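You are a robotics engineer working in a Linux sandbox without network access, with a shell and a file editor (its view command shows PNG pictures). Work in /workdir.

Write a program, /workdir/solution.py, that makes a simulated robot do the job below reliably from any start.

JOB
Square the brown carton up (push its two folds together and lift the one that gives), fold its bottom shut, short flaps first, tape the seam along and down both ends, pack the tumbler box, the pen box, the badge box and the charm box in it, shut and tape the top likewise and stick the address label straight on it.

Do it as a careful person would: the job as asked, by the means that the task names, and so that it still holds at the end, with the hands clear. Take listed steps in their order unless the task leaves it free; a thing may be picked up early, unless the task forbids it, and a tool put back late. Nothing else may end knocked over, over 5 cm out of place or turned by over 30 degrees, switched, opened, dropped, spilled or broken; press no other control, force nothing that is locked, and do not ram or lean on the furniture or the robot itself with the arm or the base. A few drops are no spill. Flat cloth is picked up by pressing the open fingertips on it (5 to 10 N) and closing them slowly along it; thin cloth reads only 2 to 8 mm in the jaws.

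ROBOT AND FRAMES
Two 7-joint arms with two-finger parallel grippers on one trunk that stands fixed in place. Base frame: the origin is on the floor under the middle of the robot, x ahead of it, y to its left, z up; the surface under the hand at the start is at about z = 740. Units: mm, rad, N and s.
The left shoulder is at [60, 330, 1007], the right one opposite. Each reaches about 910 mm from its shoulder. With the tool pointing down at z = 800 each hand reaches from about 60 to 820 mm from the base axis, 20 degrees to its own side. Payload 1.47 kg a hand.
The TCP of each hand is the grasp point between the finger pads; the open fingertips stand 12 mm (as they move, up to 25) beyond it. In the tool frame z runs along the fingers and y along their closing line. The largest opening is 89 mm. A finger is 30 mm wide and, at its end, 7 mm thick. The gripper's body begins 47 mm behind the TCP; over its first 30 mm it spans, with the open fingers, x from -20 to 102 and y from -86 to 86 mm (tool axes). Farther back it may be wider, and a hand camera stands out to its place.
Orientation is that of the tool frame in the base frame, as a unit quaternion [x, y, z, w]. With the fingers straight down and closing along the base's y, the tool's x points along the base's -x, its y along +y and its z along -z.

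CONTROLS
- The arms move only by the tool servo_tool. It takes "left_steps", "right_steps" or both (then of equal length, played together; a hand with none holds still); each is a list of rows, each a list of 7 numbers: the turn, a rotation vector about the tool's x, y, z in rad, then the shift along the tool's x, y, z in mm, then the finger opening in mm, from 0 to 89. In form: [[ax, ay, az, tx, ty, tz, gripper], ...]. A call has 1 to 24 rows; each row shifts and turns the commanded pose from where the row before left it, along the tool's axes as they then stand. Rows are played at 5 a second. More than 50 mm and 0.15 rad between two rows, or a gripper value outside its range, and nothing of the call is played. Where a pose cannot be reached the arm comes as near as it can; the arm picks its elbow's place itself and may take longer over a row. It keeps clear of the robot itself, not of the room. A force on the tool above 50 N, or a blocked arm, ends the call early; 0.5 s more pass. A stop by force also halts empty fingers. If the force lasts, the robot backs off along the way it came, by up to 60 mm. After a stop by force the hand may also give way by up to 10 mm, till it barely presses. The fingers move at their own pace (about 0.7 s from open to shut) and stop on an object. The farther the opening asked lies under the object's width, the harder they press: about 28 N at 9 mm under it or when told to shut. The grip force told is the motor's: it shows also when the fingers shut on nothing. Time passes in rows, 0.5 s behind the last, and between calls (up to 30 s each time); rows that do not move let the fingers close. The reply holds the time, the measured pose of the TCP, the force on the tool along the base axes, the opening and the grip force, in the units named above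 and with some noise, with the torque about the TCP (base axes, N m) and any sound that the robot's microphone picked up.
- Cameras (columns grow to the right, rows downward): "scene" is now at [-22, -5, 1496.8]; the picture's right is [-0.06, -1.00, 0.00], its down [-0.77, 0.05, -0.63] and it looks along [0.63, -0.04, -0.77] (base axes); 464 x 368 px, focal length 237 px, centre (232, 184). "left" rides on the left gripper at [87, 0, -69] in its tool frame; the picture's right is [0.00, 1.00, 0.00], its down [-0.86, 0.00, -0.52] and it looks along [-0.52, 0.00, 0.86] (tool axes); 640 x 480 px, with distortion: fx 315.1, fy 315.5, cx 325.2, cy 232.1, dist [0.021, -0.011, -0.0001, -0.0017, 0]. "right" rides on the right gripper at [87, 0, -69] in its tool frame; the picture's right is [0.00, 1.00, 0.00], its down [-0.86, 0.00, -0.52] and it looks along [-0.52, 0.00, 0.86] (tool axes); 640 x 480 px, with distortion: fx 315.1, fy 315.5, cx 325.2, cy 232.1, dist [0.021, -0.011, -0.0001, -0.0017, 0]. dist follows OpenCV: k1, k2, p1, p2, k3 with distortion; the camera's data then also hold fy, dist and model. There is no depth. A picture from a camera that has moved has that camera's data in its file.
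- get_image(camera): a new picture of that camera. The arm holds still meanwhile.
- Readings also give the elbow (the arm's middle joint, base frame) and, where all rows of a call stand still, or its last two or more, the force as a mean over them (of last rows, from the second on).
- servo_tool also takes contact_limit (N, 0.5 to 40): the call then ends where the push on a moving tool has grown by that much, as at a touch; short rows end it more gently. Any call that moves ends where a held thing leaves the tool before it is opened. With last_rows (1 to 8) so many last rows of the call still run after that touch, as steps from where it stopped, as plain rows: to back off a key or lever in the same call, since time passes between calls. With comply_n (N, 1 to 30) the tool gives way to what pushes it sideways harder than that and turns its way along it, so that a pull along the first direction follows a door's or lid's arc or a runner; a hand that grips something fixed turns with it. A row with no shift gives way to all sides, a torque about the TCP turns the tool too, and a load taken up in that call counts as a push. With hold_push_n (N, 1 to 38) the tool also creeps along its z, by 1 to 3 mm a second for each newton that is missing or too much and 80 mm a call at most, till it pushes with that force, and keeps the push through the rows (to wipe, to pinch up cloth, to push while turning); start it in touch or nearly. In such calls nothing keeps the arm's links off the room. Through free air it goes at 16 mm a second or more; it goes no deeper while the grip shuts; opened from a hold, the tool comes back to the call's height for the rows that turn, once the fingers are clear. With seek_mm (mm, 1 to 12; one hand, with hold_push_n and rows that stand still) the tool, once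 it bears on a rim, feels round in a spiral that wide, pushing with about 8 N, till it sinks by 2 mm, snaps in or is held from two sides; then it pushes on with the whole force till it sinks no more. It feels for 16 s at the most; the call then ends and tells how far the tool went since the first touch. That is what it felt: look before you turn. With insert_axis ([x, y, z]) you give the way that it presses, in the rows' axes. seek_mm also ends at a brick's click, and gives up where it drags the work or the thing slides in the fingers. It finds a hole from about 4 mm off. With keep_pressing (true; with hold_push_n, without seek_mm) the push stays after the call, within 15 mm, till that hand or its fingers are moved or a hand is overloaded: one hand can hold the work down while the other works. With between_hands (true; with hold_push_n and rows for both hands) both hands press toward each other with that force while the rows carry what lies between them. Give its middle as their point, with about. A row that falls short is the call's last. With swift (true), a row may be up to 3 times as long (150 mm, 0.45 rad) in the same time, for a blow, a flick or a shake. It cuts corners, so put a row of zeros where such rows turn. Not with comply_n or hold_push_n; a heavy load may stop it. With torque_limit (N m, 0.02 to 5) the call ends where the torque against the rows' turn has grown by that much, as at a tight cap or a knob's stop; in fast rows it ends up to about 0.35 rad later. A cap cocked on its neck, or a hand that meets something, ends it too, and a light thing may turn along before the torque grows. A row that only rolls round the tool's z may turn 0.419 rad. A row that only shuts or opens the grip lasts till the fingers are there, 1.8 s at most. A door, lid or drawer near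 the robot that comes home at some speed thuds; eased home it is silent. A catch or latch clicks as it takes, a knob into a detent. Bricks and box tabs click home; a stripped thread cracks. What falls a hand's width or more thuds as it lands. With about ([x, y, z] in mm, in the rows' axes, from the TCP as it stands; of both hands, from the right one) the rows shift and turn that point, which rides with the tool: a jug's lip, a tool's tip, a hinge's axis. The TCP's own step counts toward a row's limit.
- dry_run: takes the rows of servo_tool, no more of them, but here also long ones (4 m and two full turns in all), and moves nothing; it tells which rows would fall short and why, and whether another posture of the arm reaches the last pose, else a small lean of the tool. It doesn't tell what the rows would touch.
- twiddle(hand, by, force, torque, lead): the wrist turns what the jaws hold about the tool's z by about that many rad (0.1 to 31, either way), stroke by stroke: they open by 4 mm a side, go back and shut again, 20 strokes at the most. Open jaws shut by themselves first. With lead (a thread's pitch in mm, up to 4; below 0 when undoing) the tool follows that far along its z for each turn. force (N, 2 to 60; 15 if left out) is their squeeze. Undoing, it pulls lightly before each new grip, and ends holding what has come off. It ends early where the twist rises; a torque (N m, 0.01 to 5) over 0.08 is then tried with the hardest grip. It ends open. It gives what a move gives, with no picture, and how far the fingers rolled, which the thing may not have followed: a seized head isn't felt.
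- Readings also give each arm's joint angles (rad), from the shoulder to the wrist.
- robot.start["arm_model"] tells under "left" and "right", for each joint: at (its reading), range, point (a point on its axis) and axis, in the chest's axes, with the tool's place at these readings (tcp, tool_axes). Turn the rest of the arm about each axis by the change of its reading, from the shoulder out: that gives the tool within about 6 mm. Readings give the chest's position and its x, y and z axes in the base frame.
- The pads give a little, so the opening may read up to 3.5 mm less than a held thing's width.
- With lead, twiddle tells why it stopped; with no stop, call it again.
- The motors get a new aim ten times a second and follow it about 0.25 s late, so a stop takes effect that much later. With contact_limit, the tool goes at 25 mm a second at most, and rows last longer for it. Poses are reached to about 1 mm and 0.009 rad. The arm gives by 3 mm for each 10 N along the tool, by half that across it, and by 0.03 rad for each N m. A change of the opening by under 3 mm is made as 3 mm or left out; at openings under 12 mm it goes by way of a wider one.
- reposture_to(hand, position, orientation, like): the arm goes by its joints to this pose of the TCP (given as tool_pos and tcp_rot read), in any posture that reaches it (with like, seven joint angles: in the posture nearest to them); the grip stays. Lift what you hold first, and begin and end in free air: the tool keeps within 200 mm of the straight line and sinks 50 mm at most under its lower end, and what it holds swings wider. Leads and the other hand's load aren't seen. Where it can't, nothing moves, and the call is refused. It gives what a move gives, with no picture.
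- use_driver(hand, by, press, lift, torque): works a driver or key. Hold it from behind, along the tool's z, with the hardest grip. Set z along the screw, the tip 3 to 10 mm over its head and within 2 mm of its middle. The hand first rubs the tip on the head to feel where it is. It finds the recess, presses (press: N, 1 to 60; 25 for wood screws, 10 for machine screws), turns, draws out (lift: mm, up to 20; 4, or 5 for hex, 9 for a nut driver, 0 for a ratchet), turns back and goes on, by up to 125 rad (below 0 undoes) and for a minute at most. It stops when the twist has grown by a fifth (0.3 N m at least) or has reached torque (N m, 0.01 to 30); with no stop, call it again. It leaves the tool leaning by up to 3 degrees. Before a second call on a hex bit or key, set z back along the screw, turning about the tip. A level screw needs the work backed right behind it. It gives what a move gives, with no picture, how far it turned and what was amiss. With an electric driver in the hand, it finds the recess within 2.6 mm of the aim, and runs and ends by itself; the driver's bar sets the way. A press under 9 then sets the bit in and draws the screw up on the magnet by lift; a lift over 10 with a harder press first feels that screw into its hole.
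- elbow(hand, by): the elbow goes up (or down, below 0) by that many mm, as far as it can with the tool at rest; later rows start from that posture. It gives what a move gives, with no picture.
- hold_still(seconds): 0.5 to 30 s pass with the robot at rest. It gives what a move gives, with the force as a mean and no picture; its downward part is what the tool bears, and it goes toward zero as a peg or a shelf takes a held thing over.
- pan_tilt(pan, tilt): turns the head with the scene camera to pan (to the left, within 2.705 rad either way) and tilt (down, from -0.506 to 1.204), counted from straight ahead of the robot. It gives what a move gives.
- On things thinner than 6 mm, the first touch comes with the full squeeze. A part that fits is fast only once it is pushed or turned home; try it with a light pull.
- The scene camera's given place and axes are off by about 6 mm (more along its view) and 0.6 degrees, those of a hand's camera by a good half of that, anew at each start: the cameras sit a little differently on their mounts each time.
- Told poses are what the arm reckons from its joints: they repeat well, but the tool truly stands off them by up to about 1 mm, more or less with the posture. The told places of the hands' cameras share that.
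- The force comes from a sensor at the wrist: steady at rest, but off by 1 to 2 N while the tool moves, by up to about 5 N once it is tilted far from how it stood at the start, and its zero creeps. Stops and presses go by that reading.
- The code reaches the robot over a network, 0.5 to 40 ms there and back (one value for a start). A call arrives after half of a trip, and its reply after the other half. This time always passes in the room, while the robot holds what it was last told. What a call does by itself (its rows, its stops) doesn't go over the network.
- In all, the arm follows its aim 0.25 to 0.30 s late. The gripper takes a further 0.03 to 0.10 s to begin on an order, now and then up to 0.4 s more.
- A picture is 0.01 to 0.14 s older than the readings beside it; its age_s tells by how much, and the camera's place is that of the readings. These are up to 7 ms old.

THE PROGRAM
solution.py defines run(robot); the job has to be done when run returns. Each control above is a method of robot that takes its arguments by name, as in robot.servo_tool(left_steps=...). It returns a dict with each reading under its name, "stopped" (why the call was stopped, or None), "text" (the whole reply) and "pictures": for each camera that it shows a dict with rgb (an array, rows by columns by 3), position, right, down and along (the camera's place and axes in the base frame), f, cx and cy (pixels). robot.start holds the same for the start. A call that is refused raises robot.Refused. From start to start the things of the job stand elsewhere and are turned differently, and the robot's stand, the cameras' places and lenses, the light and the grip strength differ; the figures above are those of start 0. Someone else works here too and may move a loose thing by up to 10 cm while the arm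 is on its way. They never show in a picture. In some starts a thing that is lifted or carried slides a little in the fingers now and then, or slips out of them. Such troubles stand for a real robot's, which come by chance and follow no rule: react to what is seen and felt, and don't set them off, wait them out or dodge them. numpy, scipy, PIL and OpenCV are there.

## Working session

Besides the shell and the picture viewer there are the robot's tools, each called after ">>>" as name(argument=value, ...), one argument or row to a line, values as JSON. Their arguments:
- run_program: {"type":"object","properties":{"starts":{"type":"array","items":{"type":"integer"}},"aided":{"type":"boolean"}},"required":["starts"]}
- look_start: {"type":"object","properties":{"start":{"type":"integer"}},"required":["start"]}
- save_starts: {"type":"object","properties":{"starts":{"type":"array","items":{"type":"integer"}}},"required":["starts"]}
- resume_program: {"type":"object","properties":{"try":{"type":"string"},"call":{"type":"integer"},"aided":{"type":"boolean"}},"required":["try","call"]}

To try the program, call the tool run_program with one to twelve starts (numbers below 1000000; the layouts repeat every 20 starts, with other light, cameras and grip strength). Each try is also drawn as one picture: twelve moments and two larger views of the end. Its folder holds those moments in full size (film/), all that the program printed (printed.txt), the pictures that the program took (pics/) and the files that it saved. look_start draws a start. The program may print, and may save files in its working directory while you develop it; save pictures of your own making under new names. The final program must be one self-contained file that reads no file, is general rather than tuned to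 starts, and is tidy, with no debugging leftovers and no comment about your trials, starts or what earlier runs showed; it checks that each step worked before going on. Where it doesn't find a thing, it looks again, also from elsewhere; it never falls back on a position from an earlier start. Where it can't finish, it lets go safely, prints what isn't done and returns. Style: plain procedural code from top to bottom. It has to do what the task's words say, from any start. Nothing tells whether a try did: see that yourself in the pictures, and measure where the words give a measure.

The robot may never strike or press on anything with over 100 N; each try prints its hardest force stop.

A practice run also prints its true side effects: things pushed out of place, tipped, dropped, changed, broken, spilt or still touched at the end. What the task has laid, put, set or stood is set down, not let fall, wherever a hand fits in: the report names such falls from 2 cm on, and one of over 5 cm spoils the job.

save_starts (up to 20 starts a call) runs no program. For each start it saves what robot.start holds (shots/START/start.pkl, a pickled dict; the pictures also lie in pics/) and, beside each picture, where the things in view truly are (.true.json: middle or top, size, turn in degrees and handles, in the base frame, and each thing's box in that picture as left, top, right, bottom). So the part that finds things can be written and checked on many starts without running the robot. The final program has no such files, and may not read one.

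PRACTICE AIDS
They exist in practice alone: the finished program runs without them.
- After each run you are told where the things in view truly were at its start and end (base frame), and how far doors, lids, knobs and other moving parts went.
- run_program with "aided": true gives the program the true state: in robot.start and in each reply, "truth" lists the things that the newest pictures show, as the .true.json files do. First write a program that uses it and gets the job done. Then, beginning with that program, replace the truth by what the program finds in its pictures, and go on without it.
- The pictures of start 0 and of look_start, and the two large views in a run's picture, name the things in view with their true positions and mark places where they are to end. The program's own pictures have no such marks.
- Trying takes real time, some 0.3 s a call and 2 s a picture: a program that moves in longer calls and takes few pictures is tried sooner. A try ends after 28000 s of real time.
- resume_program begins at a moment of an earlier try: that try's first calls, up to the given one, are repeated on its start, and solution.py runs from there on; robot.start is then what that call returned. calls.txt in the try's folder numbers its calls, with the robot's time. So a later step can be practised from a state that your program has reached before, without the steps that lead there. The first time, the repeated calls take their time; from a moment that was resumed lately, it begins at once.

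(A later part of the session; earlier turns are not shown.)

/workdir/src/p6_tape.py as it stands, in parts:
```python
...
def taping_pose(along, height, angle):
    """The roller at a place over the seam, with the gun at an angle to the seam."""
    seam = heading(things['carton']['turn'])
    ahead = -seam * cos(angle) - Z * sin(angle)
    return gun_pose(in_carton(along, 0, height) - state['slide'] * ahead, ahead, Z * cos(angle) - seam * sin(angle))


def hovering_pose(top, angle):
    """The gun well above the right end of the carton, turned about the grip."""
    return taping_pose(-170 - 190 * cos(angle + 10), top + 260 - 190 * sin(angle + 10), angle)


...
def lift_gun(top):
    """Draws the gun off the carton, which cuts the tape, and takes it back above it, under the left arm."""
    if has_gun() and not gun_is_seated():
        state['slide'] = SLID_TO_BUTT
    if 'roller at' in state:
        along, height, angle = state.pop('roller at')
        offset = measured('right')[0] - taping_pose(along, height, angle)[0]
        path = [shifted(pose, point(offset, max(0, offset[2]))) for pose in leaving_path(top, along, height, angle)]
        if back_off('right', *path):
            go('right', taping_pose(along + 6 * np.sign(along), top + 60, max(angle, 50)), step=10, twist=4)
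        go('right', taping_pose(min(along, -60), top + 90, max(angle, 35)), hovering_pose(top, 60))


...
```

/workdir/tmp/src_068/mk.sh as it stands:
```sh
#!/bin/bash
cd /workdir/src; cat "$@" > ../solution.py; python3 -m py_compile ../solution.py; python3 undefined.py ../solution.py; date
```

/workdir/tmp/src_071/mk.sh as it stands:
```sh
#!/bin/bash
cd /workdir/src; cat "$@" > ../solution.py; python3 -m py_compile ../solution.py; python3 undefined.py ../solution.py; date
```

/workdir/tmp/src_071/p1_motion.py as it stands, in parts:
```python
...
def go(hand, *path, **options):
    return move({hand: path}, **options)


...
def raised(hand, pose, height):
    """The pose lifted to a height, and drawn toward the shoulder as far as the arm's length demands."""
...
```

```bash
cd /workdir; d=$(ls -d runs/07*_start230 | tail -1); echo $d; cat $d/printed.txt; grep -v "^[0-9]* roll\|bear_down\|round_corner" $d/log.txt | cut -c1-135 | sed 's/stopped in row/row/' | head -90
```

```text
runs/079_start230
A stroke of tape was broken off: a move was stopped: stopped in row 1 (right hand): the force on the tool changed by as much as was asked; the commanded pose now lies on the row's line, as far along as the tool got.
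295 == tape_seam 928.5
295 == bridge_flaps 928.5
299 travel<park r [ 332 -581 1019] F[-0.4  0.3  0.5] w88.8  
300 take_posture<bridge_flaps l [ 328  460 1018] F[ 0.3 -0.2 -0.2] w0.0  
303 SWING left [ 0.3 -1.2 -0.6  2.7 -0.6  1.2 -1.1] [ 0.7  0.2  0.1  1.8  0.1  0.6 -0.3] True
305 travel<bridge_flaps l [ 465 -171 1036] F[0.1 0.2 0. ] w75.9  
306 ELBOW left [ 137.9  248.1 1281.9] [ 137.9  248.1 1281.9] [0.75, 0.21, 0.13, 1.78, 0.12, 0.64, -0.26]
310 bridge_flaps<persist l [ 462 -166  949] F[-1.   3.6 10.6] w78.0  
314 == take_gun
318 travel<look r [ 540 -510 1032] F[-0.1  0.4  0.4] w88.8  
318 SPOT v01 gun [ 584.9 -532.5] 21.3 form 0 clear 
324 SWING right [ 0.4 -0.2 -0.7  2.2 -0.2  0.7  0.2] [-0.7 -0.3  0.1  2.4  0.9  0.5  1.9] True
325 travel<take_gun r [ 477 -593  912] F[-0.3  0.6  0.8] w55.6  
327 take_gun<bad_take r [ 477 -593  827] F[0.  0.4 0.9] w55.6  
330 take_gun<bad_take r [ 490 -588  772] F[-0.4  0.3  0.7] w55.6  
331 set_jaws<take_gun r [ 489 -588  772] F[-0.3  0.9  0.6] w21.9  
333 take_gun<bad_take r [ 489 -588  822] F[-0.3  0.2 -2.6] w21.9  
333 == poise_gun 928.5
335 poise_gun<tape_seam r [ 487 -566 1020] F[ 0.1  0.3 -3.7] w21.9 g28  
340 SWING right [-0.6 -0.3  0.   2.4  0.9  0.5  1.9] [ 1.2 -0.7 -0.9  1.9 -0.8  0.9 -0.3] True
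344 poise_gun<tape_seam r [ 587 -389 1189] F[-0.7  0.6 -3.1] w21.9 g28  
345 ELBOW right [  97.1 -591.2 1145.1] [ 124.9 -610.9 1082. ] [1.64, -1.4, -1.09, 1.71, -0.49, 1.19, 0.24]
346 == run_tape 928.5
346 == touch_right_end 928.5
348 touch_right_end<run_tape r [ 667 -534 1067] F[-0.7  0.1 -2.9] w21.9 g28  
350 RESUMED ['left'] row 1 (right hand): the force on the tool changed by as muc [-2.5  3.   8.1]
351 RESUMED ['left'] row 1 (left hand): the held thing left the tool; the comman [-1.2  3.   5.9]
353 touch_right_end<run_tape l [ 465 -169  949] F[-2.1  2.1 24.2] w78.3  
353 touch_right_end<run_tape l [ 465 -169  949] F[-2.1  2.1 24.2] w78.3  
353 touch_right_end<run_tape r [ 667 -535 1052] F[-0.8  0.1 -3. ] w21.9 g28 | l [ 464.8 -168.6  949.2] F[-2.1  2.1 24.2] T[-1.5  0.3  0
353 RAISED touch_right_end RuntimeError("a move was stopped: row 1 (right hand): the force on the tool changed by as much as
353 RAISED run_tape RuntimeError("a move was stopped: row 1 (right hand): the force on the tool changed by as much as was as
353 == lift_gun 928.5
353 SEAT v03 0.051
354 back_off<lift_gun r [ 673 -547 1053] F[ 0.1 -1.9 -0.9] w21.9 g28  
355 back_off<lift_gun r [ 672 -544 1140] F[-0.9  0.7 -3.1] w21.9 g28  
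356 lift_gun<tape_seam r [ 678 -554 1143] F[-0.6  0.4 -3.2] w21.9 g28  STOP the right arm fell short
356    joints [[2.21, -1.25, -1.44, 0.42, -0.36, 1.76, -0.22]] [array([ 566.8, -352.8, 1257.9])] 6]
356 == lay_gun_down
356 SWING right [ 2.2 -1.2 -1.4  0.4 -0.4  1.8 -0.2] [ 2.2 -1.2 -1.4  0.4 -0.4  1.8 -0.2] False
356 == lay_hanging_gun 1
363 travel<lay_hanging_gun r [ 747 -636 1072] F[-0.1  0.3 -4.1] w21.9 g28  
366 lay_hanging_gun<lay_gun_down r [ 748 -636 1022] F[ 0.   0.6 -3.5] w21.9 g28  
369 lay_hanging_gun<lay_gun_down r [ 680 -635 1014] F[-0.3  0.1 -3.6] w21.9 g28  
372 lay_hanging_gun<lay_gun_down r [ 614 -636  996] F[-0.3  0.1 -3.6] w21.9 g28  
375 RESUMED ['left'] row 5 (right hand): the force on the tool changed by as muc [-0.8  1.9  7. ]
376 lay_hanging_gun<lay_gun_down l [ 466 -170  949] F[ 1.6 -3.5 24.7] w77.5  
376 lay_hanging_gun<lay_gun_down r [ 584 -635  993] F[-0.3  0.1 -0.8] w21.9 g28  STOP row 5 (right hand): the force on the t
378 RESUMED ['left'] row 4 (right hand): the force on the tool changed by as muc [0.3 1.2 6.6]
379 lay_hanging_gun<lay_gun_down l [ 466 -171  949] F[ 2.2 -3.8 24. ] w77.2  
379 lay_hanging_gun<lay_gun_down r [ 567 -636  992] F[-0.3  0.1 -1.4] w21.9 g28  STOP row 4 (right hand): the force on the t
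381 RESUMED ['left'] row 4 (right hand): the force on the tool changed by as muc [-0.3  2.   6.9]
383 lay_hanging_gun<lay_gun_down l [ 466 -171  950] F[ 2.5 -5.3 23.8] w77.2  
383 lay_hanging_gun<lay_gun_down r [ 547 -636  992] F[-0.1  0.2 -0.5] w21.9 g28  STOP row 4 (right hand): the force on the t
384 RESUMED ['left'] row 3 (right hand): the force on the tool changed by as muc [0.2 0.6 7.1]
386 lay_hanging_gun<lay_gun_down l [ 466 -171  950] F[ 2.5 -5.1 23.9] w76.7  
386 lay_hanging_gun<lay_gun_down r [ 539 -637  991] F[-0.5  0.2 -2.5] w21.9 g28  STOP row 3 (right hand): the force on the t
387 RESUMED ['left'] row 3 (right hand): the force on the tool changed by as muc [ 0.3 -0.5  7.5]
389 lay_hanging_gun<lay_gun_down l [ 465 -170  950] F[ 2.4 -5.  25. ] w77.2  
389 lay_hanging_gun<lay_gun_down r [ 529 -636  990] F[-0.4  0.2 -2.4] w21.9 g28  STOP row 3 (right hand): the force on the t
391 RESUMED ['left'] row 3 (right hand): the force on the tool changed by as muc [ 1.6 -1.4  6.7]
392 lay_hanging_gun<lay_gun_down l [ 465 -170  950] F[ 2.8 -4.8 24.9] w77.2  
392 lay_hanging_gun<lay_gun_down r [ 518 -637  989] F[-0.3  0.4 -2.9] w21.9 g28  STOP row 3 (right hand): the force on the t
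394 RESUMED ['left'] row 2 (right hand): the force on the tool changed by as muc [ 1.6 -1.7  7. ]
395 lay_hanging_gun<lay_gun_down l [ 465 -170  950] F[ 2.6 -4.8 24.6] w76.7  
395 lay_hanging_gun<lay_gun_down r [ 515 -638  988] F[-0.4  0.3 -3.3] w21.9 g28  STOP row 2 (right hand): the force on the t
397 RESUMED ['left'] row 3 (right hand): the force on the tool changed by as muc [ 0.8 -0.5  7.3]
398 lay_hanging_gun<lay_gun_down l [ 465 -170  950] F[ 2.5 -5.1 24.8] w77.2  
398 lay_hanging_gun<lay_gun_down r [ 509 -639  986] F[-0.4  0.1 -2.7] w21.9 g28  STOP row 3 (right hand): the force on the t
403 lay_hanging_gun<lay_gun_down r [ 436 -636  905] F[-1.4  0.1  0.7] w21.9 g27  
406 lay_hanging_gun<lay_gun_down r [ 444 -636  864] F[-0.7  0.4 -0.8] w21.9 g28  
408 lay_hanging_gun<lay_gun_down r [ 429 -636  820] F[ 0.   0.2 -0.7] w21.9 g28  
410 lay_hanging_gun<lay_gun_down r [ 422 -637  774] F[-0.1  0.1 -0.1] w21.9 g28  
411 set_jaws<release r [ 421 -636  774] F[-0.4  0.5  0.3] w55.6  
412 back_off<lay_gun_down r [ 412 -636  792] F[-0.6  0.7  0.2] w55.6  
414 back_off<lay_gun_down r [ 413 -636  950] F[-0.2  0.3  0.4] w55.6  
415 RESUMED ['left'] row 6 (left hand): the held thing left the tool; the comman [ 0.3 -0.1 -0.6]
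417 back_off<tape_seam l [ 462 -166 1034] F[ 0.3 -0.1 -0.2] w75.6  
417 back_off<tape_seam l [ 462 -166 1034] F[ 0.3 -0.1 -0.2] w75.6  
417 == keep_gun_at_home
421 travel<look r [ 529 -595 1032] F[-0.5  0.6  0.2] w88.8  
421 SPOT v04 gun [ 533.2 -624.6] 360.2 form 0 clear 
421 == take_gun
425 travel<look r [ 489 -597 1032] F[-0.6  0.7 -0.3] w88.8  
425 SPOT v05 gun [ 532.6 -624.1] 0.6 form 0 clear 
431 SWING right [ 1.7  0.3 -2.3  2.2  0.4  0.7 -0.3] [-0.7 -0.3  0.1  2.4  0.9  0.5  1.8] True
433 travel<take_gun r [ 474 -642  912] F[-0.5  0.3  0.4] w55.6  
434 take_gun<keep_gun_at_home r [ 474 -642  828] F[-0.4  0.4  0.5] w55.6  
437 take_gun<keep_gun_at_home r [ 487 -642  773] F[-1.1  0.5  0. ] w55.6  
438 set_jaws<take_gun r [ 487 -641  773] F[-0.4  1.5  0.3] w21.9  
```

```bash
cd /workdir/src; python3 - <<'E'
s=open('p6_tape.py').read()
s=s.replace("""        go('right', taping_pose(min(along, -60), top + 90, max(angle, 35)), hovering_pose(top, 60))""",
"""        go('right', raised('right', taping_pose(min(along, -60), top + 90, max(angle, 35)), top), hovering_pose(top, 60))""")
open('p6_tape.py','w').write(s)
E
./mk.sh p[1-8]_*.py d0_debug.py; (../dev/all.sh > ../tmp/all.txt 2>&1 &) ; sleep 1
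```

```text
undefined Spy line 2103
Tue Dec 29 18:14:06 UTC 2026
```

>>> run_program(
  starts=[244,246,254,258,259,243,241,256,247,262,265,269],
  aided=true,
)

```text
start 244: the program ran to its end; ended at 1115 s after 566 calls; force stops 0; side effects: none; picture: runs/080_start244/film.png
truly, at the start (base frame, mm): brown carton middle [556.0, -238.0, 742.0], turned -100.0 degrees; tumbler box middle [509.0, 186.0, 768.0], turned 118.0 degrees; brown carton inside top [512.0, -230.0, 828.0], turned -100.0 degrees; pen box middle [490.0, -43.0, 752.0], turned -174.0 degrees; badge box middle [646.0, 131.0, 755.0], turned -60.0 degrees; charm box middle [632.0, 43.0, 752.0], turned -25.0 degrees; address label middle [750.0, 25.0, 830.0], turned -90.0 degrees; brown carton front bottom flap middle [463.0, -221.0, 742.0], turned to 0.0 degrees (shut 90.0, open 0.0); brown carton left bottom flap middle [474.0, -188.0, 749.0], turned to 0.0 degrees (shut 90.0, open 0.0); brown carton back bottom flap middle [433.0, -389.0, 752.0], turned to 0.0 degrees (shut 90.0, open 0.0); brown carton left wall middle [562.0, -204.0, 749.0], turned to 2.0 degrees (shut 90.0, open 0.0); brown carton back wall middle [525.0, -405.0, 752.0], turned to 178.0 degrees (shut 90.0, open 0.0); label block middle [750.0, 25.0, 785.0], turned -90.0 degrees; brown carton left top flap middle [651.0, -220.0, 749.0], turned to 0.0 degrees (shut 90.0, open 0.0); brown carton front top flap middle [648.0, -255.0, 742.0], turned to 0.0 degrees (shut 90.0, open 0.0); brown carton back top flap middle [618.0, -422.0, 752.0], turned to 0.0 degrees (shut 90.0, open 0.0)
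truly, at the end (base frame, mm): brown carton middle [574.0, -193.0, 792.0], turned -60.0 degrees; address label middle [531.0, -214.0, 845.0], turned -149.0 degrees; blue tape gun middle [576.0, -643.0, 769.0], turned 10.0 degrees; brown carton back wall middle [424.0, -281.0, 792.0], turned to 90.4 degrees (shut 90.0, open 0.0); brown carton back top flap middle [462.0, -259.0, 843.0], turned to 90.1 degrees (shut 90.0, open 0.0)
truly, parts that move: brown carton front bottom flap turns from 90 (shut) to 0 (open) degrees: 0 at the start, 0 to 90.3 on the way, 90 at the end; brown carton left bottom flap turns from 90 (shut) to 0 (open) degrees: 0 at the start, 0 to 109.2 on the way, 89.7 at the end; brown carton back bottom flap turns from 90 (shut) to 0 (open) degrees: 0 at the start, 0 to 90.3 on the way, 90 at the end; brown carton left wall turns from 90 (shut) to 0 (open) degrees: 2 at the start, 2 to 131.1 on the way, 89.6 at the end; brown carton back wall turns from 90 (shut) to 0 (open) degrees: 178 at the start, 48.9 to 178 on the way, 90.4 at the end; brown carton left top flap turns from 90 (shut) to 0 (open) degrees: 0 at the start, 0 to 106.2 on the way, 89.9 at the end; brown carton front top flap turns from 90 (shut) to 0 (open) degrees: 0 at the start, -0.3 to 90.3 on the way, 90.2 at the end; brown carton back top flap turns from 90 (shut) to 0 (open) degrees: 0 at the start, 0 to 90.3 on the way, 90.1 at the end
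The carton is packed, taped and labelled.

start 246: the program ran to its end; ended at 1164 s after 594 calls; force stops 0; side effects: none; picture: runs/080_start246/film.png
truly, at the start (base frame, mm): brown carton middle [601.0, -47.0, 742.0], turned -101.0 degrees; tumbler box middle [744.0, 351.0, 768.0], turned 173.0 degrees; brown carton inside top [558.0, -39.0, 828.0], turned -101.0 degrees; pen box middle [644.0, 120.0, 752.0], turned -2.0 degrees; badge box middle [557.0, 224.0, 755.0], turned 156.0 degrees; charm box middle [797.0, 14.0, 752.0], turned -64.0 degrees; address label middle [732.0, 224.0, 830.0], turned -92.0 degrees; brown carton back bottom flap middle [477.0, -196.0, 752.0], turned to 0.0 degrees (shut 90.0, open 0.0); brown carton front bottom flap middle [509.0, -29.0, 742.0], turned to 0.0 degrees (shut 90.0, open 0.0); brown carton left bottom flap middle [520.0, 4.0, 749.0], turned to 0.0 degrees (shut 90.0, open 0.0); brown carton back wall middle [570.0, -214.0, 752.0], turned to 178.0 degrees (shut 90.0, open 0.0); brown carton left wall middle [608.0, -13.0, 749.0], turned to 2.0 degrees (shut 90.0, open 0.0); brown carton back top flap middle [662.0, -232.0, 752.0], turned to 0.0 degrees (shut 90.0, open 0.0); brown carton front top flap middle [694.0, -65.0, 742.0], turned to 0.0 degrees (shut 90.0, open 0.0); brown carton left top flap middle [696.0, -29.0, 749.0], turned to 0.0 degrees (shut 90.0, open 0.0)
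truly, at the end (base frame, mm): brown carton middle [604.0, -148.0, 792.0], turned -62.0 degrees; address label middle [561.0, -162.0, 845.0], turned -152.0 degrees; blue tape gun middle [612.0, -502.0, 769.0], turned -11.0 degrees; brown carton back wall middle [451.0, -230.0, 792.0], turned to 90.3 degrees (shut 90.0, open 0.0); brown carton back top flap middle [489.0, -210.0, 843.0], turned to 90.1 degrees (shut 90.0, open 0.0)
truly, parts that move: brown carton back bottom flap turns from 90 (shut) to 0 (open) degrees: 0 at the start, 0 to 90.3 on the way, 90 at the end; brown carton front bottom flap turns from 90 (shut) to 0 (open) degrees: 0 at the start, 0 to 90.3 on the way, 90 at the end; brown carton left bottom flap turns from 90 (shut) to 0 (open) degrees: 0 at the start, 0 to 106.8 on the way, 89.7 at the end; brown carton back wall turns from 90 (shut) to 0 (open) degrees: 178 at the start, 49.5 to 178 on the way, 90.3 at the end; brown carton left wall turns from 90 (shut) to 0 (open) degrees: 2 at the start, 2 to 130.5 on the way, 89.7 at the end; brown carton back top flap turns from 90 (shut) to 0 (open) degrees: 0 at the start, 0 to 90.3 on the way, 90.1 at the end; brown carton front top flap turns from 90 (shut) to 0 (open) degrees: 0 at the start, 0 to 90.3 on the way, 90.2 at the end; brown carton left top flap turns from 90 (shut) to 0 (open) degrees: 0 at the start, 0 to 104.2 on the way, 89.9 at the end
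The carton is packed, taped and labelled.

start 254: the program ran to its end; ended at 1542 s after 807 calls; force stops 0; side effects: none; picture: runs/080_start254/film.png
truly, at the start (base frame, mm): brown carton middle [606.0, -194.0, 742.0], turned -78.0 degrees; tumbler box middle [556.0, 203.0, 768.0], turned -163.0 degrees; brown carton inside top [562.0, -203.0, 828.0], turned -78.0 degrees; pen box middle [615.0, 22.0, 752.0], turned -1.0 degrees; badge box middle [474.0, 50.0, 755.0], turned 110.0 degrees; charm box middle [748.0, 191.0, 752.0], turned -9.0 degrees; address label middle [800.0, 75.0, 830.0], turned -90.0 degrees; brown carton left bottom flap middle [511.0, -178.0, 749.0], turned to 0.0 degrees (shut 90.0, open 0.0); brown carton front bottom flap middle [514.0, -213.0, 742.0], turned to 0.0 degrees (shut 90.0, open 0.0); brown carton left wall middle [599.0, -160.0, 749.0], turned to 2.0 degrees (shut 90.0, open 0.0); label block middle [800.0, 75.0, 785.0], turned -90.0 degrees
truly, at the end (base frame, mm): brown carton middle [621.0, -112.0, 792.0], turned -61.0 degrees; address label middle [582.0, -130.0, 845.0], turned -151.0 degrees; blue tape gun middle [631.0, -595.0, 769.0], turned 10.0 degrees
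truly, parts that move: brown carton left bottom flap turns from 90 (shut) to 0 (open) degrees: 0 at the start, 0 to 105.5 on the way, 89.7 at the end; brown carton front bottom flap turns from 90 (shut) to 0 (open) degrees: 0 at the start, -0.1 to 90.3 on the way, 90 at the end; brown carton left wall turns from 90 (shut) to 0 (open) degrees: 2 at the start, 2 to 131.2 on the way, 89.8 at the end; brown carton back bottom flap turns from 90 (shut) to 0 (open) degrees: 0 at the start, 0 to 90.3 on the way, 90 at the end; brown carton back wall turns from 90 (shut) to 0 (open) degrees: 178 at the start, 48.8 to 178 on the way, 90.2 at the end; brown carton back top flap turns from 90 (shut) to 0 (open) degrees: 0 at the start, 0 to 90.3 on the way, 90.1 at the end; brown carton right bottom flap turns from 90 (shut) to 0 (open) degrees: -0 at the start, -0 to 105.8 on the way, 89.7 at the end; brown carton right wall turns from 90 (shut) to 0 (open) degrees: 2 at the start, 2 to 90.8 on the way, 89.8 at the end
A stroke of tape was broken off: a move was stopped: stopped in row 5 (right hand): the held thing left the tool; the commanded pose is now the measured one.
A stroke of tape was broken off: a move was stopped: stopped in row 9 (right hand): the held thing left the tool; the commanded pose is now the measured one.
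The carton is packed, taped and labelled.

start 258: the program ran to its end; ended at 1193 s after 614 calls; force stops 0; side effects: none; picture: runs/080_start258/film.png
truly, at the start (base frame, mm): brown carton middle [601.0, -108.0, 742.0], turned -68.0 degrees; tumbler box middle [532.0, 254.0, 768.0], turned 177.0 degrees; brown carton inside top [560.0, -125.0, 828.0], turned -68.0 degrees; pen box middle [529.0, 57.0, 752.0], turned 1.0 degrees; badge box middle [779.0, 246.0, 755.0], turned -36.0 degrees; charm box middle [590.0, 148.0, 752.0], turned -179.0 degrees; address label middle [856.0, 118.0, 830.0], turned -93.0 degrees; brown carton left bottom flap middle [505.0, -109.0, 749.0], turned to 0.0 degrees (shut 90.0, open 0.0); brown carton front bottom flap middle [514.0, -143.0, 742.0], turned to 0.0 degrees (shut 90.0, open 0.0); brown carton left wall middle [588.0, -75.0, 749.0], turned to 2.0 degrees (shut 90.0, open 0.0); brown carton back bottom flap middle [577.0, -301.0, 752.0], turned to 0.0 degrees (shut 90.0, open 0.0); brown carton back wall middle [664.0, -266.0, 752.0], turned to 178.0 degrees (shut 90.0, open 0.0); brown carton left top flap middle [672.0, -42.0, 749.0], turned to 0.0 degrees (shut 90.0, open 0.0); brown carton front top flap middle [689.0, -73.0, 742.0], turned to 0.0 degrees (shut 90.0, open 0.0); brown carton back top flap middle [751.0, -231.0, 752.0], turned to 0.0 degrees (shut 90.0, open 0.0)
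truly, at the end (base frame, mm): brown carton middle [603.0, -145.0, 792.0], turned -60.0 degrees; address label middle [557.0, -162.0, 845.0], turned -149.0 degrees; brown carton back wall middle [453.0, -233.0, 792.0], turned to 90.2 degrees (shut 90.0, open 0.0); brown carton back top flap middle [490.0, -211.0, 843.0], turned to 90.1 degrees (shut 90.0, open 0.0)
truly, parts that move: brown carton left bottom flap turns from 90 (shut) to 0 (open) degrees: 0 at the start, 0 to 105.4 on the way, 89.7 at the end; brown carton front bottom flap turns from 90 (shut) to 0 (open) degrees: 0 at the start, 0 to 90.3 on the way, 90 at the end; brown carton left wall turns from 90 (shut) to 0 (open) degrees: 2 at the start, 2 to 131.6 on the way, 89.8 at the end; brown carton back bottom flap turns from 90 (shut) to 0 (open) degrees: 0 at the start, 0 to 90.3 on the way, 90 at the end; brown carton back wall turns from 90 (shut) to 0 (open) degrees: 178 at the start, 48.4 to 178 on the way, 90.2 at the end; brown carton left top flap turns from 90 (shut) to 0 (open) degrees: 0 at the start, 0 to 104.8 on the way, 90 at the end; brown carton front top flap turns from 90 (shut) to 0 (open) degrees: 0 at the start, -0.1 to 90.3 on the way, 90.2 at the end; brown carton back top flap turns from 90 (shut) to 0 (open) degrees: 0 at the start, 0 to 90.3 on the way, 90.1 at the end
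The carton is packed, taped and labelled.

start 259: the program ran to its end; ended at 1183 s after 603 calls; force stops 0; side effects: none; picture: runs/080_start259/film.png
truly, at the start (base frame, mm): brown carton middle [555.0, -161.0, 742.0], turned -84.0 degrees; tumbler box middle [757.0, 235.0, 768.0], turned 64.0 degrees; brown carton inside top [510.0, -165.0, 828.0], turned -84.0 degrees; pen box middle [598.0, 71.0, 752.0], turned 101.0 degrees; badge box middle [464.0, 167.0, 755.0], turned -157.0 degrees; charm box middle [549.0, 285.0, 752.0], turned -144.0 degrees; address label middle [706.0, 63.0, 830.0], turned -107.0 degrees; brown carton left bottom flap middle [461.0, -135.0, 749.0], turned to 0.0 degrees (shut 90.0, open 0.0); brown carton front bottom flap middle [461.0, -171.0, 742.0], turned to 0.0 degrees (shut 90.0, open 0.0); label block middle [706.0, 63.0, 785.0], turned -107.0 degrees; brown carton left wall middle [551.0, -126.0, 749.0], turned to 2.0 degrees (shut 90.0, open 0.0); brown carton back bottom flap middle [480.0, -340.0, 752.0], turned to 0.0 degrees (shut 90.0, open 0.0); brown carton left top flap middle [640.0, -116.0, 749.0], turned to 0.0 degrees (shut 90.0, open 0.0); brown carton back wall middle [573.0, -330.0, 752.0], turned to 178.0 degrees (shut 90.0, open 0.0); brown carton front top flap middle [648.0, -151.0, 742.0], turned to 0.0 degrees (shut 90.0, open 0.0)
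truly, at the end (base frame, mm): brown carton middle [596.0, -192.0, 792.0], turned -60.0 degrees; address label middle [557.0, -208.0, 845.0], turned -150.0 degrees; brown carton back wall middle [446.0, -280.0, 792.0], turned to 90.3 degrees (shut 90.0, open 0.0); brown carton back top flap middle [483.0, -259.0, 843.0], turned to 90.1 degrees (shut 90.0, open 0.0)
truly, parts that move: brown carton left bottom flap turns from 90 (shut) to 0 (open) degrees: 0 at the start, 0 to 106.2 on the way, 89.7 at the end; brown carton front bottom flap turns from 90 (shut) to 0 (open) degrees: 0 at the start, 0 to 90.3 on the way, 90 at the end; brown carton left wall turns from 90 (shut) to 0 (open) degrees: 2 at the start, 2 to 131.3 on the way, 89.7 at the end; brown carton back bottom flap turns from 90 (shut) to 0 (open) degrees: 0 at the start, 0 to 90.3 on the way, 90 at the end; brown carton left top flap turns from 90 (shut) to 0 (open) degrees: 0 at the start, 0 to 105 on the way, 89.9 at the end; brown carton back wall turns from 90 (shut) to 0 (open) degrees: 178 at the start, 48.7 to 178 on the way, 90.3 at the end; brown carton front top flap turns from 90 (shut) to 0 (open) degrees: 0 at the start, -0.3 to 90.3 on the way, 90.2 at the end; brown carton back top flap turns from 90 (shut) to 0 (open) degrees: 0 at the start, 0 to 90.3 on the way, 90.1 at the end
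The carton is packed, taped and labelled.

start 243: the program ran to its end; ended at 1305 s after 638 calls; force stops 0; side effects: none; picture: runs/080_start243/film.png
truly, at the start (base frame, mm): brown carton middle [521.0, -339.0, 742.0], turned -9.0 degrees; tumbler box middle [607.0, 193.0, 768.0], turned 175.0 degrees; brown carton inside top [514.0, -383.0, 828.0], turned -9.0 degrees; pen box middle [525.0, -36.0, 752.0], turned -20.0 degrees; badge box middle [538.0, 88.0, 755.0], turned 104.0 degrees; charm box middle [678.0, -153.0, 752.0], turned -145.0 degrees; address label middle [705.0, 17.0, 830.0], turned -108.0 degrees; label block middle [705.0, 17.0, 785.0], turned -108.0 degrees; brown carton left bottom flap middle [472.0, -423.0, 749.0], turned to 0.0 degrees (shut 90.0, open 0.0); brown carton left wall middle [486.0, -334.0, 749.0], turned to 2.0 degrees (shut 90.0, open 0.0); brown carton front bottom flap middle [506.0, -432.0, 742.0], turned to 0.0 degrees (shut 90.0, open 0.0); brown carton left top flap middle [500.0, -245.0, 749.0], turned to 0.0 degrees (shut 90.0, open 0.0); brown carton front top flap middle [536.0, -247.0, 742.0], turned to 0.0 degrees (shut 90.0, open 0.0); brown carton back bottom flap middle [674.0, -459.0, 752.0], turned to 0.0 degrees (shut 90.0, open 0.0); brown carton back wall middle [689.0, -366.0, 752.0], turned to 178.0 degrees (shut 90.0, open 0.0)
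truly, at the end (base frame, mm): brown carton middle [575.0, -192.0, 792.0], turned -60.0 degrees; address label middle [527.0, -213.0, 845.0], turned -150.0 degrees; brown carton back wall middle [425.0, -280.0, 792.0], turned to 90.5 degrees (shut 90.0, open 0.0); brown carton back top flap middle [462.0, -259.0, 843.0], turned to 90.1 degrees (shut 90.0, open 0.0)
truly, parts that move: brown carton left bottom flap turns from 90 (shut) to 0 (open) degrees: 0 at the start, 0 to 106.5 on the way, 89.7 at the end; brown carton left wall turns from 90 (shut) to 0 (open) degrees: 2 at the start, 2 to 131.2 on the way, 89.5 at the end; brown carton front bottom flap turns from 90 (shut) to 0 (open) degrees: 0 at the start, 0 to 90.3 on the way, 90 at the end; brown carton left top flap turns from 90 (shut) to 0 (open) degrees: 0 at the start, 0 to 105 on the way, 89.9 at the end; brown carton front top flap turns from 90 (shut) to 0 (open) degrees: 0 at the start, -0.1 to 90.3 on the way, 90.2 at the end; brown carton back bottom flap turns from 90 (shut) to 0 (open) degrees: 0 at the start, 0 to 90.3 on the way, 90 at the end; brown carton back wall turns from 90 (shut) to 0 (open) degrees: 178 at the start, 48.8 to 178 on the way, 90.5 at the end; brown carton back top flap turns from 90 (shut) to 0 (open) degrees: 0 at the start, 0 to 90.3 on the way, 90.1 at the end
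The carton is packed, taped and labelled.

start 241: the program ran to its end; ended at 1152 s after 580 calls; force stops 0; side effects: none; picture: runs/080_start241/film.png
truly, at the start (base frame, mm): brown carton middle [527.0, -199.0, 742.0], turned -64.0 degrees; tumbler box middle [748.0, 216.0, 768.0], turned 11.0 degrees; brown carton inside top [487.0, -218.0, 828.0], turned -64.0 degrees; pen box middle [584.0, 7.0, 752.0], turned -172.0 degrees; badge box middle [719.0, -64.0, 755.0], turned 0.0 degrees; charm box middle [506.0, 130.0, 752.0], turned 2.0 degrees; address label middle [731.0, 95.0, 830.0], turned -93.0 degrees; brown carton left bottom flap middle [431.0, -206.0, 749.0], turned to 0.0 degrees (shut 90.0, open 0.0); brown carton front bottom flap middle [442.0, -240.0, 742.0], turned to 0.0 degrees (shut 90.0, open 0.0); brown carton left wall middle [512.0, -167.0, 749.0], turned to 2.0 degrees (shut 90.0, open 0.0); brown carton left top flap middle [593.0, -129.0, 749.0], turned to 0.0 degrees (shut 90.0, open 0.0); brown carton front top flap middle [612.0, -159.0, 742.0], turned to 0.0 degrees (shut 90.0, open 0.0); brown carton back bottom flap middle [516.0, -393.0, 752.0], turned to 0.0 degrees (shut 90.0, open 0.0); brown carton back wall middle [600.0, -352.0, 752.0], turned to 178.0 degrees (shut 90.0, open 0.0); label block middle [731.0, 95.0, 785.0], turned -93.0 degrees; brown carton back top flap middle [685.0, -312.0, 752.0], turned to 0.0 degrees (shut 90.0, open 0.0)
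truly, at the end (base frame, mm): brown carton middle [572.0, -173.0, 792.0], turned -60.0 degrees; address label middle [528.0, -190.0, 845.0], turned -150.0 degrees; blue tape gun middle [616.0, -552.0, 769.0], turned 13.0 degrees; brown carton back wall middle [421.0, -260.0, 792.0], turned to 90.2 degrees (shut 90.0, open 0.0); brown carton back top flap middle [459.0, -238.0, 843.0], turned to 90.1 degrees (shut 90.0, open 0.0)
truly, parts that move: brown carton left bottom flap turns from 90 (shut) to 0 (open) degrees: 0 at the start, 0 to 105.3 on the way, 89.7 at the end; brown carton front bottom flap turns from 90 (shut) to 0 (open) degrees: 0 at the start, 0 to 90.3 on the way, 90 at the end; brown carton left wall turns from 90 (shut) to 0 (open) degrees: 2 at the start, 2 to 131 on the way, 89.8 at the end; brown carton left top flap turns from 90 (shut) to 0 (open) degrees: 0 at the start, 0 to 104.2 on the way, 89.9 at the end; brown carton front top flap turns from 90 (shut) to 0 (open) degrees: 0 at the start, -0.1 to 90.3 on the way, 90.2 at the end; brown carton back bottom flap turns from 90 (shut) to 0 (open) degrees: 0 at the start, 0 to 90.3 on the way, 90 at the end; brown carton back wall turns from 90 (shut) to 0 (open) degrees: 178 at the start, 49 to 178 on the way, 90.2 at the end; brown carton back top flap turns from 90 (shut) to 0 (open) degrees: 0 at the start, 0 to 90.3 on the way, 90.1 at the end
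The carton is packed, taped and labelled.

start 256: the program ran to its end; ended at 1130 s after 574 calls; force stops 0; side effects: none; picture: runs/080_start256/film.png
truly, at the start (base frame, mm): brown carton middle [531.0, -226.0, 742.0], turned -91.0 degrees; tumbler box middle [559.0, 215.0, 768.0], turned 29.0 degrees; brown carton inside top [486.0, -225.0, 828.0], turned -91.0 degrees; pen box middle [436.0, 18.0, 752.0], turned -93.0 degrees; badge box middle [570.0, -39.0, 755.0], turned 84.0 degrees; charm box middle [715.0, -77.0, 752.0], turned 153.0 degrees; address label middle [703.0, 60.0, 830.0], turned -94.0 degrees; label block middle [703.0, 60.0, 785.0], turned -94.0 degrees; brown carton left bottom flap middle [442.0, -188.0, 749.0], turned to 0.0 degrees (shut 90.0, open 0.0); brown carton front bottom flap middle [437.0, -223.0, 742.0], turned to 0.0 degrees (shut 90.0, open 0.0); brown carton back bottom flap middle [433.0, -393.0, 752.0], turned to 0.0 degrees (shut 90.0, open 0.0); brown carton left wall middle [532.0, -190.0, 749.0], turned to 2.0 degrees (shut 90.0, open 0.0); brown carton back wall middle [527.0, -395.0, 752.0], turned to 178.0 degrees (shut 90.0, open 0.0); brown carton left top flap middle [622.0, -193.0, 749.0], turned to 0.0 degrees (shut 90.0, open 0.0); brown carton front top flap middle [625.0, -228.0, 742.0], turned to 0.0 degrees (shut 90.0, open 0.0); brown carton back top flap middle [621.0, -398.0, 752.0], turned to 0.0 degrees (shut 90.0, open 0.0)
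truly, at the end (base frame, mm): brown carton middle [577.0, -192.0, 792.0], turned -62.0 degrees; address label middle [537.0, -208.0, 845.0], turned -152.0 degrees; blue tape gun middle [593.0, -604.0, 769.0], turned 21.0 degrees; brown carton back wall middle [424.0, -274.0, 792.0], turned to 90.6 degrees (shut 90.0, open 0.0); brown carton back top flap middle [462.0, -254.0, 843.0], turned to 90.1 degrees (shut 90.0, open 0.0)
truly, parts that move: brown carton left bottom flap turns from 90 (shut) to 0 (open) degrees: 0 at the start, 0 to 107 on the way, 89.7 at the end; brown carton front bottom flap turns from 90 (shut) to 0 (open) degrees: 0 at the start, 0 to 90.3 on the way, 90 at the end; brown carton back bottom flap turns from 90 (shut) to 0 (open) degrees: 0 at the start, 0 to 90.3 on the way, 90 at the end; brown carton left wall turns from 90 (shut) to 0 (open) degrees: 2 at the start, 2 to 131.2 on the way, 89.4 at the end; brown carton back wall turns from 90 (shut) to 0 (open) degrees: 178 at the start, 48.8 to 178 on the way, 90.6 at the end; brown carton left top flap turns from 90 (shut) to 0 (open) degrees: 0 at the start, 0 to 106.4 on the way, 89.9 at the end; brown carton front top flap turns from 90 (shut) to 0 (open) degrees: 0 at the start, -0.5 to 90.3 on the way, 90.2 at the end; brown carton back top flap turns from 90 (shut) to 0 (open) degrees: 0 at the start, -0.1 to 90.3 on the way, 90.1 at the end
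The carton is packed, taped and labelled.

start 247: the program ran to its end; ended at 1048 s after 538 calls; force stops 0; side effects: none; picture: runs/080_start247/film.png
truly, at the start (base frame, mm): brown carton middle [540.0, -160.0, 742.0], turned -90.0 degrees; tumbler box middle [571.0, 279.0, 768.0], turned -54.0 degrees; brown carton inside top [495.0, -160.0, 828.0], turned -90.0 degrees; pen box middle [565.0, 22.0, 752.0], turned -1.0 degrees; badge box middle [488.0, 102.0, 755.0], turned -109.0 degrees; charm box middle [739.0, -48.0, 752.0], turned -139.0 degrees; address label middle [750.0, 75.0, 830.0], turned -90.0 degrees; brown carton front bottom flap middle [446.0, -160.0, 742.0], turned to 0.0 degrees (shut 90.0, open 0.0); brown carton left bottom flap middle [450.0, -125.0, 749.0], turned to 0.0 degrees (shut 90.0, open 0.0); brown carton back bottom flap middle [446.0, -330.0, 752.0], turned to 0.0 degrees (shut 90.0, open 0.0); brown carton left wall middle [540.0, -125.0, 749.0], turned to 2.0 degrees (shut 90.0, open 0.0); brown carton back wall middle [540.0, -330.0, 752.0], turned to 178.0 degrees (shut 90.0, open 0.0); brown carton left top flap middle [630.0, -125.0, 749.0], turned to 0.0 degrees (shut 90.0, open 0.0); brown carton front top flap middle [634.0, -160.0, 742.0], turned to 0.0 degrees (shut 90.0, open 0.0); label block middle [750.0, 75.0, 785.0], turned -90.0 degrees; brown carton back top flap middle [634.0, -330.0, 752.0], turned to 0.0 degrees (shut 90.0, open 0.0)
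truly, at the end (base frame, mm): brown carton middle [577.0, -192.0, 792.0], turned -61.0 degrees; address label middle [531.0, -210.0, 845.0], turned -150.0 degrees; blue tape gun middle [584.0, -594.0, 769.0], turned 10.0 degrees; brown carton back wall middle [425.0, -277.0, 792.0], turned to 90.2 degrees (shut 90.0, open 0.0); brown carton back top flap middle [463.0, -256.0, 843.0], turned to 90.1 degrees (shut 90.0, open 0.0)
truly, parts that move: brown carton front bottom flap turns from 90 (shut) to 0 (open) degrees: 0 at the start, 0 to 90.3 on the way, 90 at the end; brown carton left bottom flap turns from 90 (shut) to 0 (open) degrees: 0 at the start, 0 to 105 on the way, 89.7 at the end; brown carton back bottom flap turns from 90 (shut) to 0 (open) degrees: 0 at the start, 0 to 90.3 on the way, 90 at the end; brown carton left wall turns from 90 (shut) to 0 (open) degrees: 2 at the start, 2 to 130.6 on the way, 89.8 at the end; brown carton back wall turns from 90 (shut) to 0 (open) degrees: 178 at the start, 49.4 to 178 on the way, 90.2 at the end; brown carton left top flap turns from 90 (shut) to 0 (open) degrees: 0 at the start, 0 to 102.7 on the way, 89.9 at the end; brown carton front top flap turns from 90 (shut) to 0 (open) degrees: 0 at the start, -0.2 to 90.3 on the way, 90.2 at the end; brown carton back top flap turns from 90 (shut) to 0 (open) degrees: 0 at the start, 0 to 90.3 on the way, 90.1 at the end
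The carton is packed, taped and labelled.

start 262: the program ran to its end; ended at 1306 s after 699 calls; force stops 0; side effects: none; picture: runs/080_start262/film.png
truly, at the start (base frame, mm): brown carton middle [377.0, -146.0, 742.0], turned -80.0 degrees; tumbler box middle [634.0, 247.0, 768.0], turned 172.0 degrees; brown carton inside top [334.0, -154.0, 828.0], turned -80.0 degrees; pen box middle [684.0, 108.0, 752.0], turned 92.0 degrees; badge box middle [381.0, 69.0, 755.0], turned -114.0 degrees; charm box middle [569.0, -4.0, 752.0], turned -94.0 degrees; address label middle [569.0, 124.0, 830.0], turned -101.0 degrees; brown carton left wall middle [371.0, -112.0, 749.0], turned to 2.0 degrees (shut 90.0, open 0.0); brown carton front top flap middle [470.0, -130.0, 742.0], turned to 0.0 degrees (shut 90.0, open 0.0); brown carton left top flap middle [460.0, -96.0, 749.0], turned to 0.0 degrees (shut 90.0, open 0.0); brown carton back wall middle [407.0, -313.0, 752.0], turned to 178.0 degrees (shut 90.0, open 0.0); brown carton back top flap middle [499.0, -297.0, 752.0], turned to 0.0 degrees (shut 90.0, open 0.0); brown carton front bottom flap middle [285.0, -162.0, 742.0], turned to 0.0 degrees (shut 90.0, open 0.0); brown carton left bottom flap middle [283.0, -127.0, 749.0], turned to 0.0 degrees (shut 90.0, open 0.0); brown carton back bottom flap middle [314.0, -330.0, 752.0], turned to 0.0 degrees (shut 90.0, open 0.0); leaflet middle [747.0, -208.0, 873.0], turned -85.0 degrees
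truly, at the end (base frame, mm): brown carton middle [566.0, -194.0, 792.0], turned -61.0 degrees; address label middle [525.0, -205.0, 845.0], turned -151.0 degrees; blue tape gun middle [536.0, -523.0, 769.0], turned -5.0 degrees; brown carton back top flap middle [452.0, -259.0, 843.0], turned to 90.1 degrees (shut 90.0, open 0.0); brown carton back wall middle [414.0, -280.0, 792.0], turned to 90.3 degrees (shut 90.0, open 0.0); brown carton front top flap middle [528.0, -216.0, 843.0], turned to 90.2 degrees (shut 90.0, open 0.0)
truly, parts that move: brown carton left wall turns from 90 (shut) to 0 (open) degrees: 2 at the start, 2 to 131.2 on the way, 89.7 at the end; brown carton front top flap turns from 90 (shut) to 0 (open) degrees: 0 at the start, 0 to 90.3 on the way, 90.2 at the end; brown carton left top flap turns from 90 (shut) to 0 (open) degrees: 0 at the start, 0 to 103.7 on the way, 89.9 at the end; brown carton back wall turns from 90 (shut) to 0 (open) degrees: 178 at the start, 48.8 to 178 on the way, 90.3 at the end; brown carton back top flap turns from 90 (shut) to 0 (open) degrees: 0 at the start, -0.1 to 90.3 on the way, 90.1 at the end; brown carton front bottom flap turns from 90 (shut) to 0 (open) degrees: 0 at the start, 0 to 90.3 on the way, 90 at the end; brown carton left bottom flap turns from 90 (shut) to 0 (open) degrees: 0 at the start, 0 to 103.5 on the way, 89.7 at the end; brown carton back bottom flap turns from 90 (shut) to 0 (open) degrees: 0 at the start, 0 to 90.3 on the way, 90 at the end
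A stroke of tape was broken off: a move was stopped: stopped in row 4 (right hand): the held thing left the tool; the commanded pose is now the measured one.
A stroke of tape was broken off: the gun or the carton has shifted.
The carton is packed, taped and labelled.

start 265: the program ran to its end; ended at 1199 s after 604 calls; force stops 0; side effects: none; picture: runs/080_start265/film.png
truly, at the start (base frame, mm): brown carton middle [455.0, -76.0, 742.0], turned -118.0 degrees; tumbler box middle [501.0, 340.0, 768.0], turned -20.0 degrees; brown carton inside top [416.0, -55.0, 828.0], turned -118.0 degrees; pen box middle [405.0, 222.0, 752.0], turned 21.0 degrees; badge box middle [619.0, 63.0, 755.0], turned 91.0 degrees; charm box middle [675.0, 208.0, 752.0], turned -177.0 degrees; address label middle [571.0, 189.0, 830.0], turned -78.0 degrees; brown carton back wall middle [374.0, -226.0, 752.0], turned to 178.0 degrees (shut 90.0, open 0.0); brown carton back top flap middle [457.0, -271.0, 752.0], turned to 0.0 degrees (shut 90.0, open 0.0); brown carton left wall middle [471.0, -46.0, 749.0], turned to 2.0 degrees (shut 90.0, open 0.0); brown carton front top flap middle [537.0, -121.0, 742.0], turned to 0.0 degrees (shut 90.0, open 0.0); brown carton back bottom flap middle [291.0, -181.0, 752.0], turned to 0.0 degrees (shut 90.0, open 0.0); brown carton left top flap middle [551.0, -88.0, 749.0], turned to 0.0 degrees (shut 90.0, open 0.0); brown carton front bottom flap middle [372.0, -32.0, 742.0], turned to 0.0 degrees (shut 90.0, open 0.0); brown carton left bottom flap middle [392.0, -3.0, 749.0], turned to 0.0 degrees (shut 90.0, open 0.0); label block middle [571.0, 189.0, 785.0], turned -78.0 degrees
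truly, at the end (base frame, mm): brown carton middle [566.0, -144.0, 792.0], turned -61.0 degrees; address label middle [528.0, -165.0, 845.0], turned -150.0 degrees; blue tape gun middle [483.0, -439.0, 769.0], turned 34.0 degrees; brown carton back wall middle [415.0, -229.0, 792.0], turned to 90.0 degrees (shut 90.0, open 0.0); brown carton back top flap middle [452.0, -208.0, 843.0], turned to 90.1 degrees (shut 90.0, open 0.0); label block middle [571.0, 189.0, 785.0], turned -78.0 degrees
truly, parts that move: brown carton back wall turns from 90 (shut) to 0 (open) degrees: 178 at the start, 49.1 to 178 on the way, 90 at the end; brown carton back top flap turns from 90 (shut) to 0 (open) degrees: 0 at the start, -0.1 to 90.3 on the way, 90.1 at the end; brown carton left wall turns from 90 (shut) to 0 (open) degrees: 2 at the start, 2 to 130.9 on the way, 90 at the end; brown carton front top flap turns from 90 (shut) to 0 (open) degrees: 0 at the start, -0.6 to 90.3 on the way, 90.2 at the end; brown carton back bottom flap turns from 90 (shut) to 0 (open) degrees: 0 at the start, 0 to 90.3 on the way, 90 at the end; brown carton left top flap turns from 90 (shut) to 0 (open) degrees: 0 at the start, 0 to 106.4 on the way, 89.9 at the end; brown carton front bottom flap turns from 90 (shut) to 0 (open) degrees: 0 at the start, 0 to 90.3 on the way, 90 at the end; brown carton left bottom flap turns from 90 (shut) to 0 (open) degrees: 0 at the start, 0 to 107.9 on the way, 89.7 at the end
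The carton is packed, taped and labelled.

start 269: the program ran to its end; ended at 1196 s after 622 calls; force stops 0; side effects: none; picture: runs/080_start269/film.png
truly, at the start (base frame, mm): brown carton middle [486.0, -248.0, 742.0], turned -76.0 degrees; tumbler box middle [494.0, 191.0, 768.0], turned -116.0 degrees; brown carton inside top [443.0, -260.0, 828.0], turned -76.0 degrees; pen box middle [476.0, -6.0, 752.0], turned -110.0 degrees; badge box middle [366.0, 119.0, 755.0], turned 61.0 degrees; charm box middle [777.0, 31.0, 752.0], turned -15.0 degrees; address label middle [643.0, 30.0, 830.0], turned -97.0 degrees; brown carton left bottom flap middle [390.0, -237.0, 749.0], turned to 0.0 degrees (shut 90.0, open 0.0); brown carton front bottom flap middle [395.0, -272.0, 742.0], turned to 0.0 degrees (shut 90.0, open 0.0); brown carton left wall middle [477.0, -214.0, 749.0], turned to 2.0 degrees (shut 90.0, open 0.0); brown carton back bottom flap middle [437.0, -436.0, 752.0], turned to 0.0 degrees (shut 90.0, open 0.0); brown carton back wall middle [528.0, -413.0, 752.0], turned to 178.0 degrees (shut 90.0, open 0.0); brown carton left top flap middle [564.0, -192.0, 749.0], turned to 0.0 degrees (shut 90.0, open 0.0); brown carton front top flap middle [577.0, -225.0, 742.0], turned to 0.0 degrees (shut 90.0, open 0.0); brown carton back top flap middle [619.0, -390.0, 752.0], turned to 0.0 degrees (shut 90.0, open 0.0); label block middle [643.0, 30.0, 785.0], turned -97.0 degrees
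truly, at the end (base frame, mm): brown carton middle [578.0, -202.0, 792.0], turned -60.0 degrees; address label middle [534.0, -222.0, 845.0], turned -150.0 degrees; blue tape gun middle [539.0, -660.0, 769.0], turned -7.0 degrees; brown carton back wall middle [428.0, -289.0, 792.0], turned to 90.2 degrees (shut 90.0, open 0.0); brown carton back top flap middle [466.0, -267.0, 843.0], turned to 90.1 degrees (shut 90.0, open 0.0)
truly, parts that move: brown carton left bottom flap turns from 90 (shut) to 0 (open) degrees: 0 at the start, 0 to 105.6 on the way, 89.7 at the end; brown carton front bottom flap turns from 90 (shut) to 0 (open) degrees: 0 at the start, -0.1 to 90.3 on the way, 90 at the end; brown carton left wall turns from 90 (shut) to 0 (open) degrees: 2 at the start, 2 to 131.5 on the way, 89.8 at the end; brown carton back bottom flap turns from 90 (shut) to 0 (open) degrees: 0 at the start, 0 to 90.3 on the way, 90 at the end; brown carton back wall turns from 90 (shut) to 0 (open) degrees: 178 at the start, 48.5 to 178 on the way, 90.2 at the end; brown carton left top flap turns from 90 (shut) to 0 (open) degrees: 0 at the start, 0 to 100.5 on the way, 89.9 at the end; brown carton front top flap turns from 90 (shut) to 0 (open) degrees: 0 at the start, -0.3 to 90.3 on the way, 90.2 at the end; brown carton back top flap turns from 90 (shut) to 0 (open) degrees: 0 at the start, 0 to 90.3 on the way, 90.1 at the end
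The carton is packed, taped and labelled.
```

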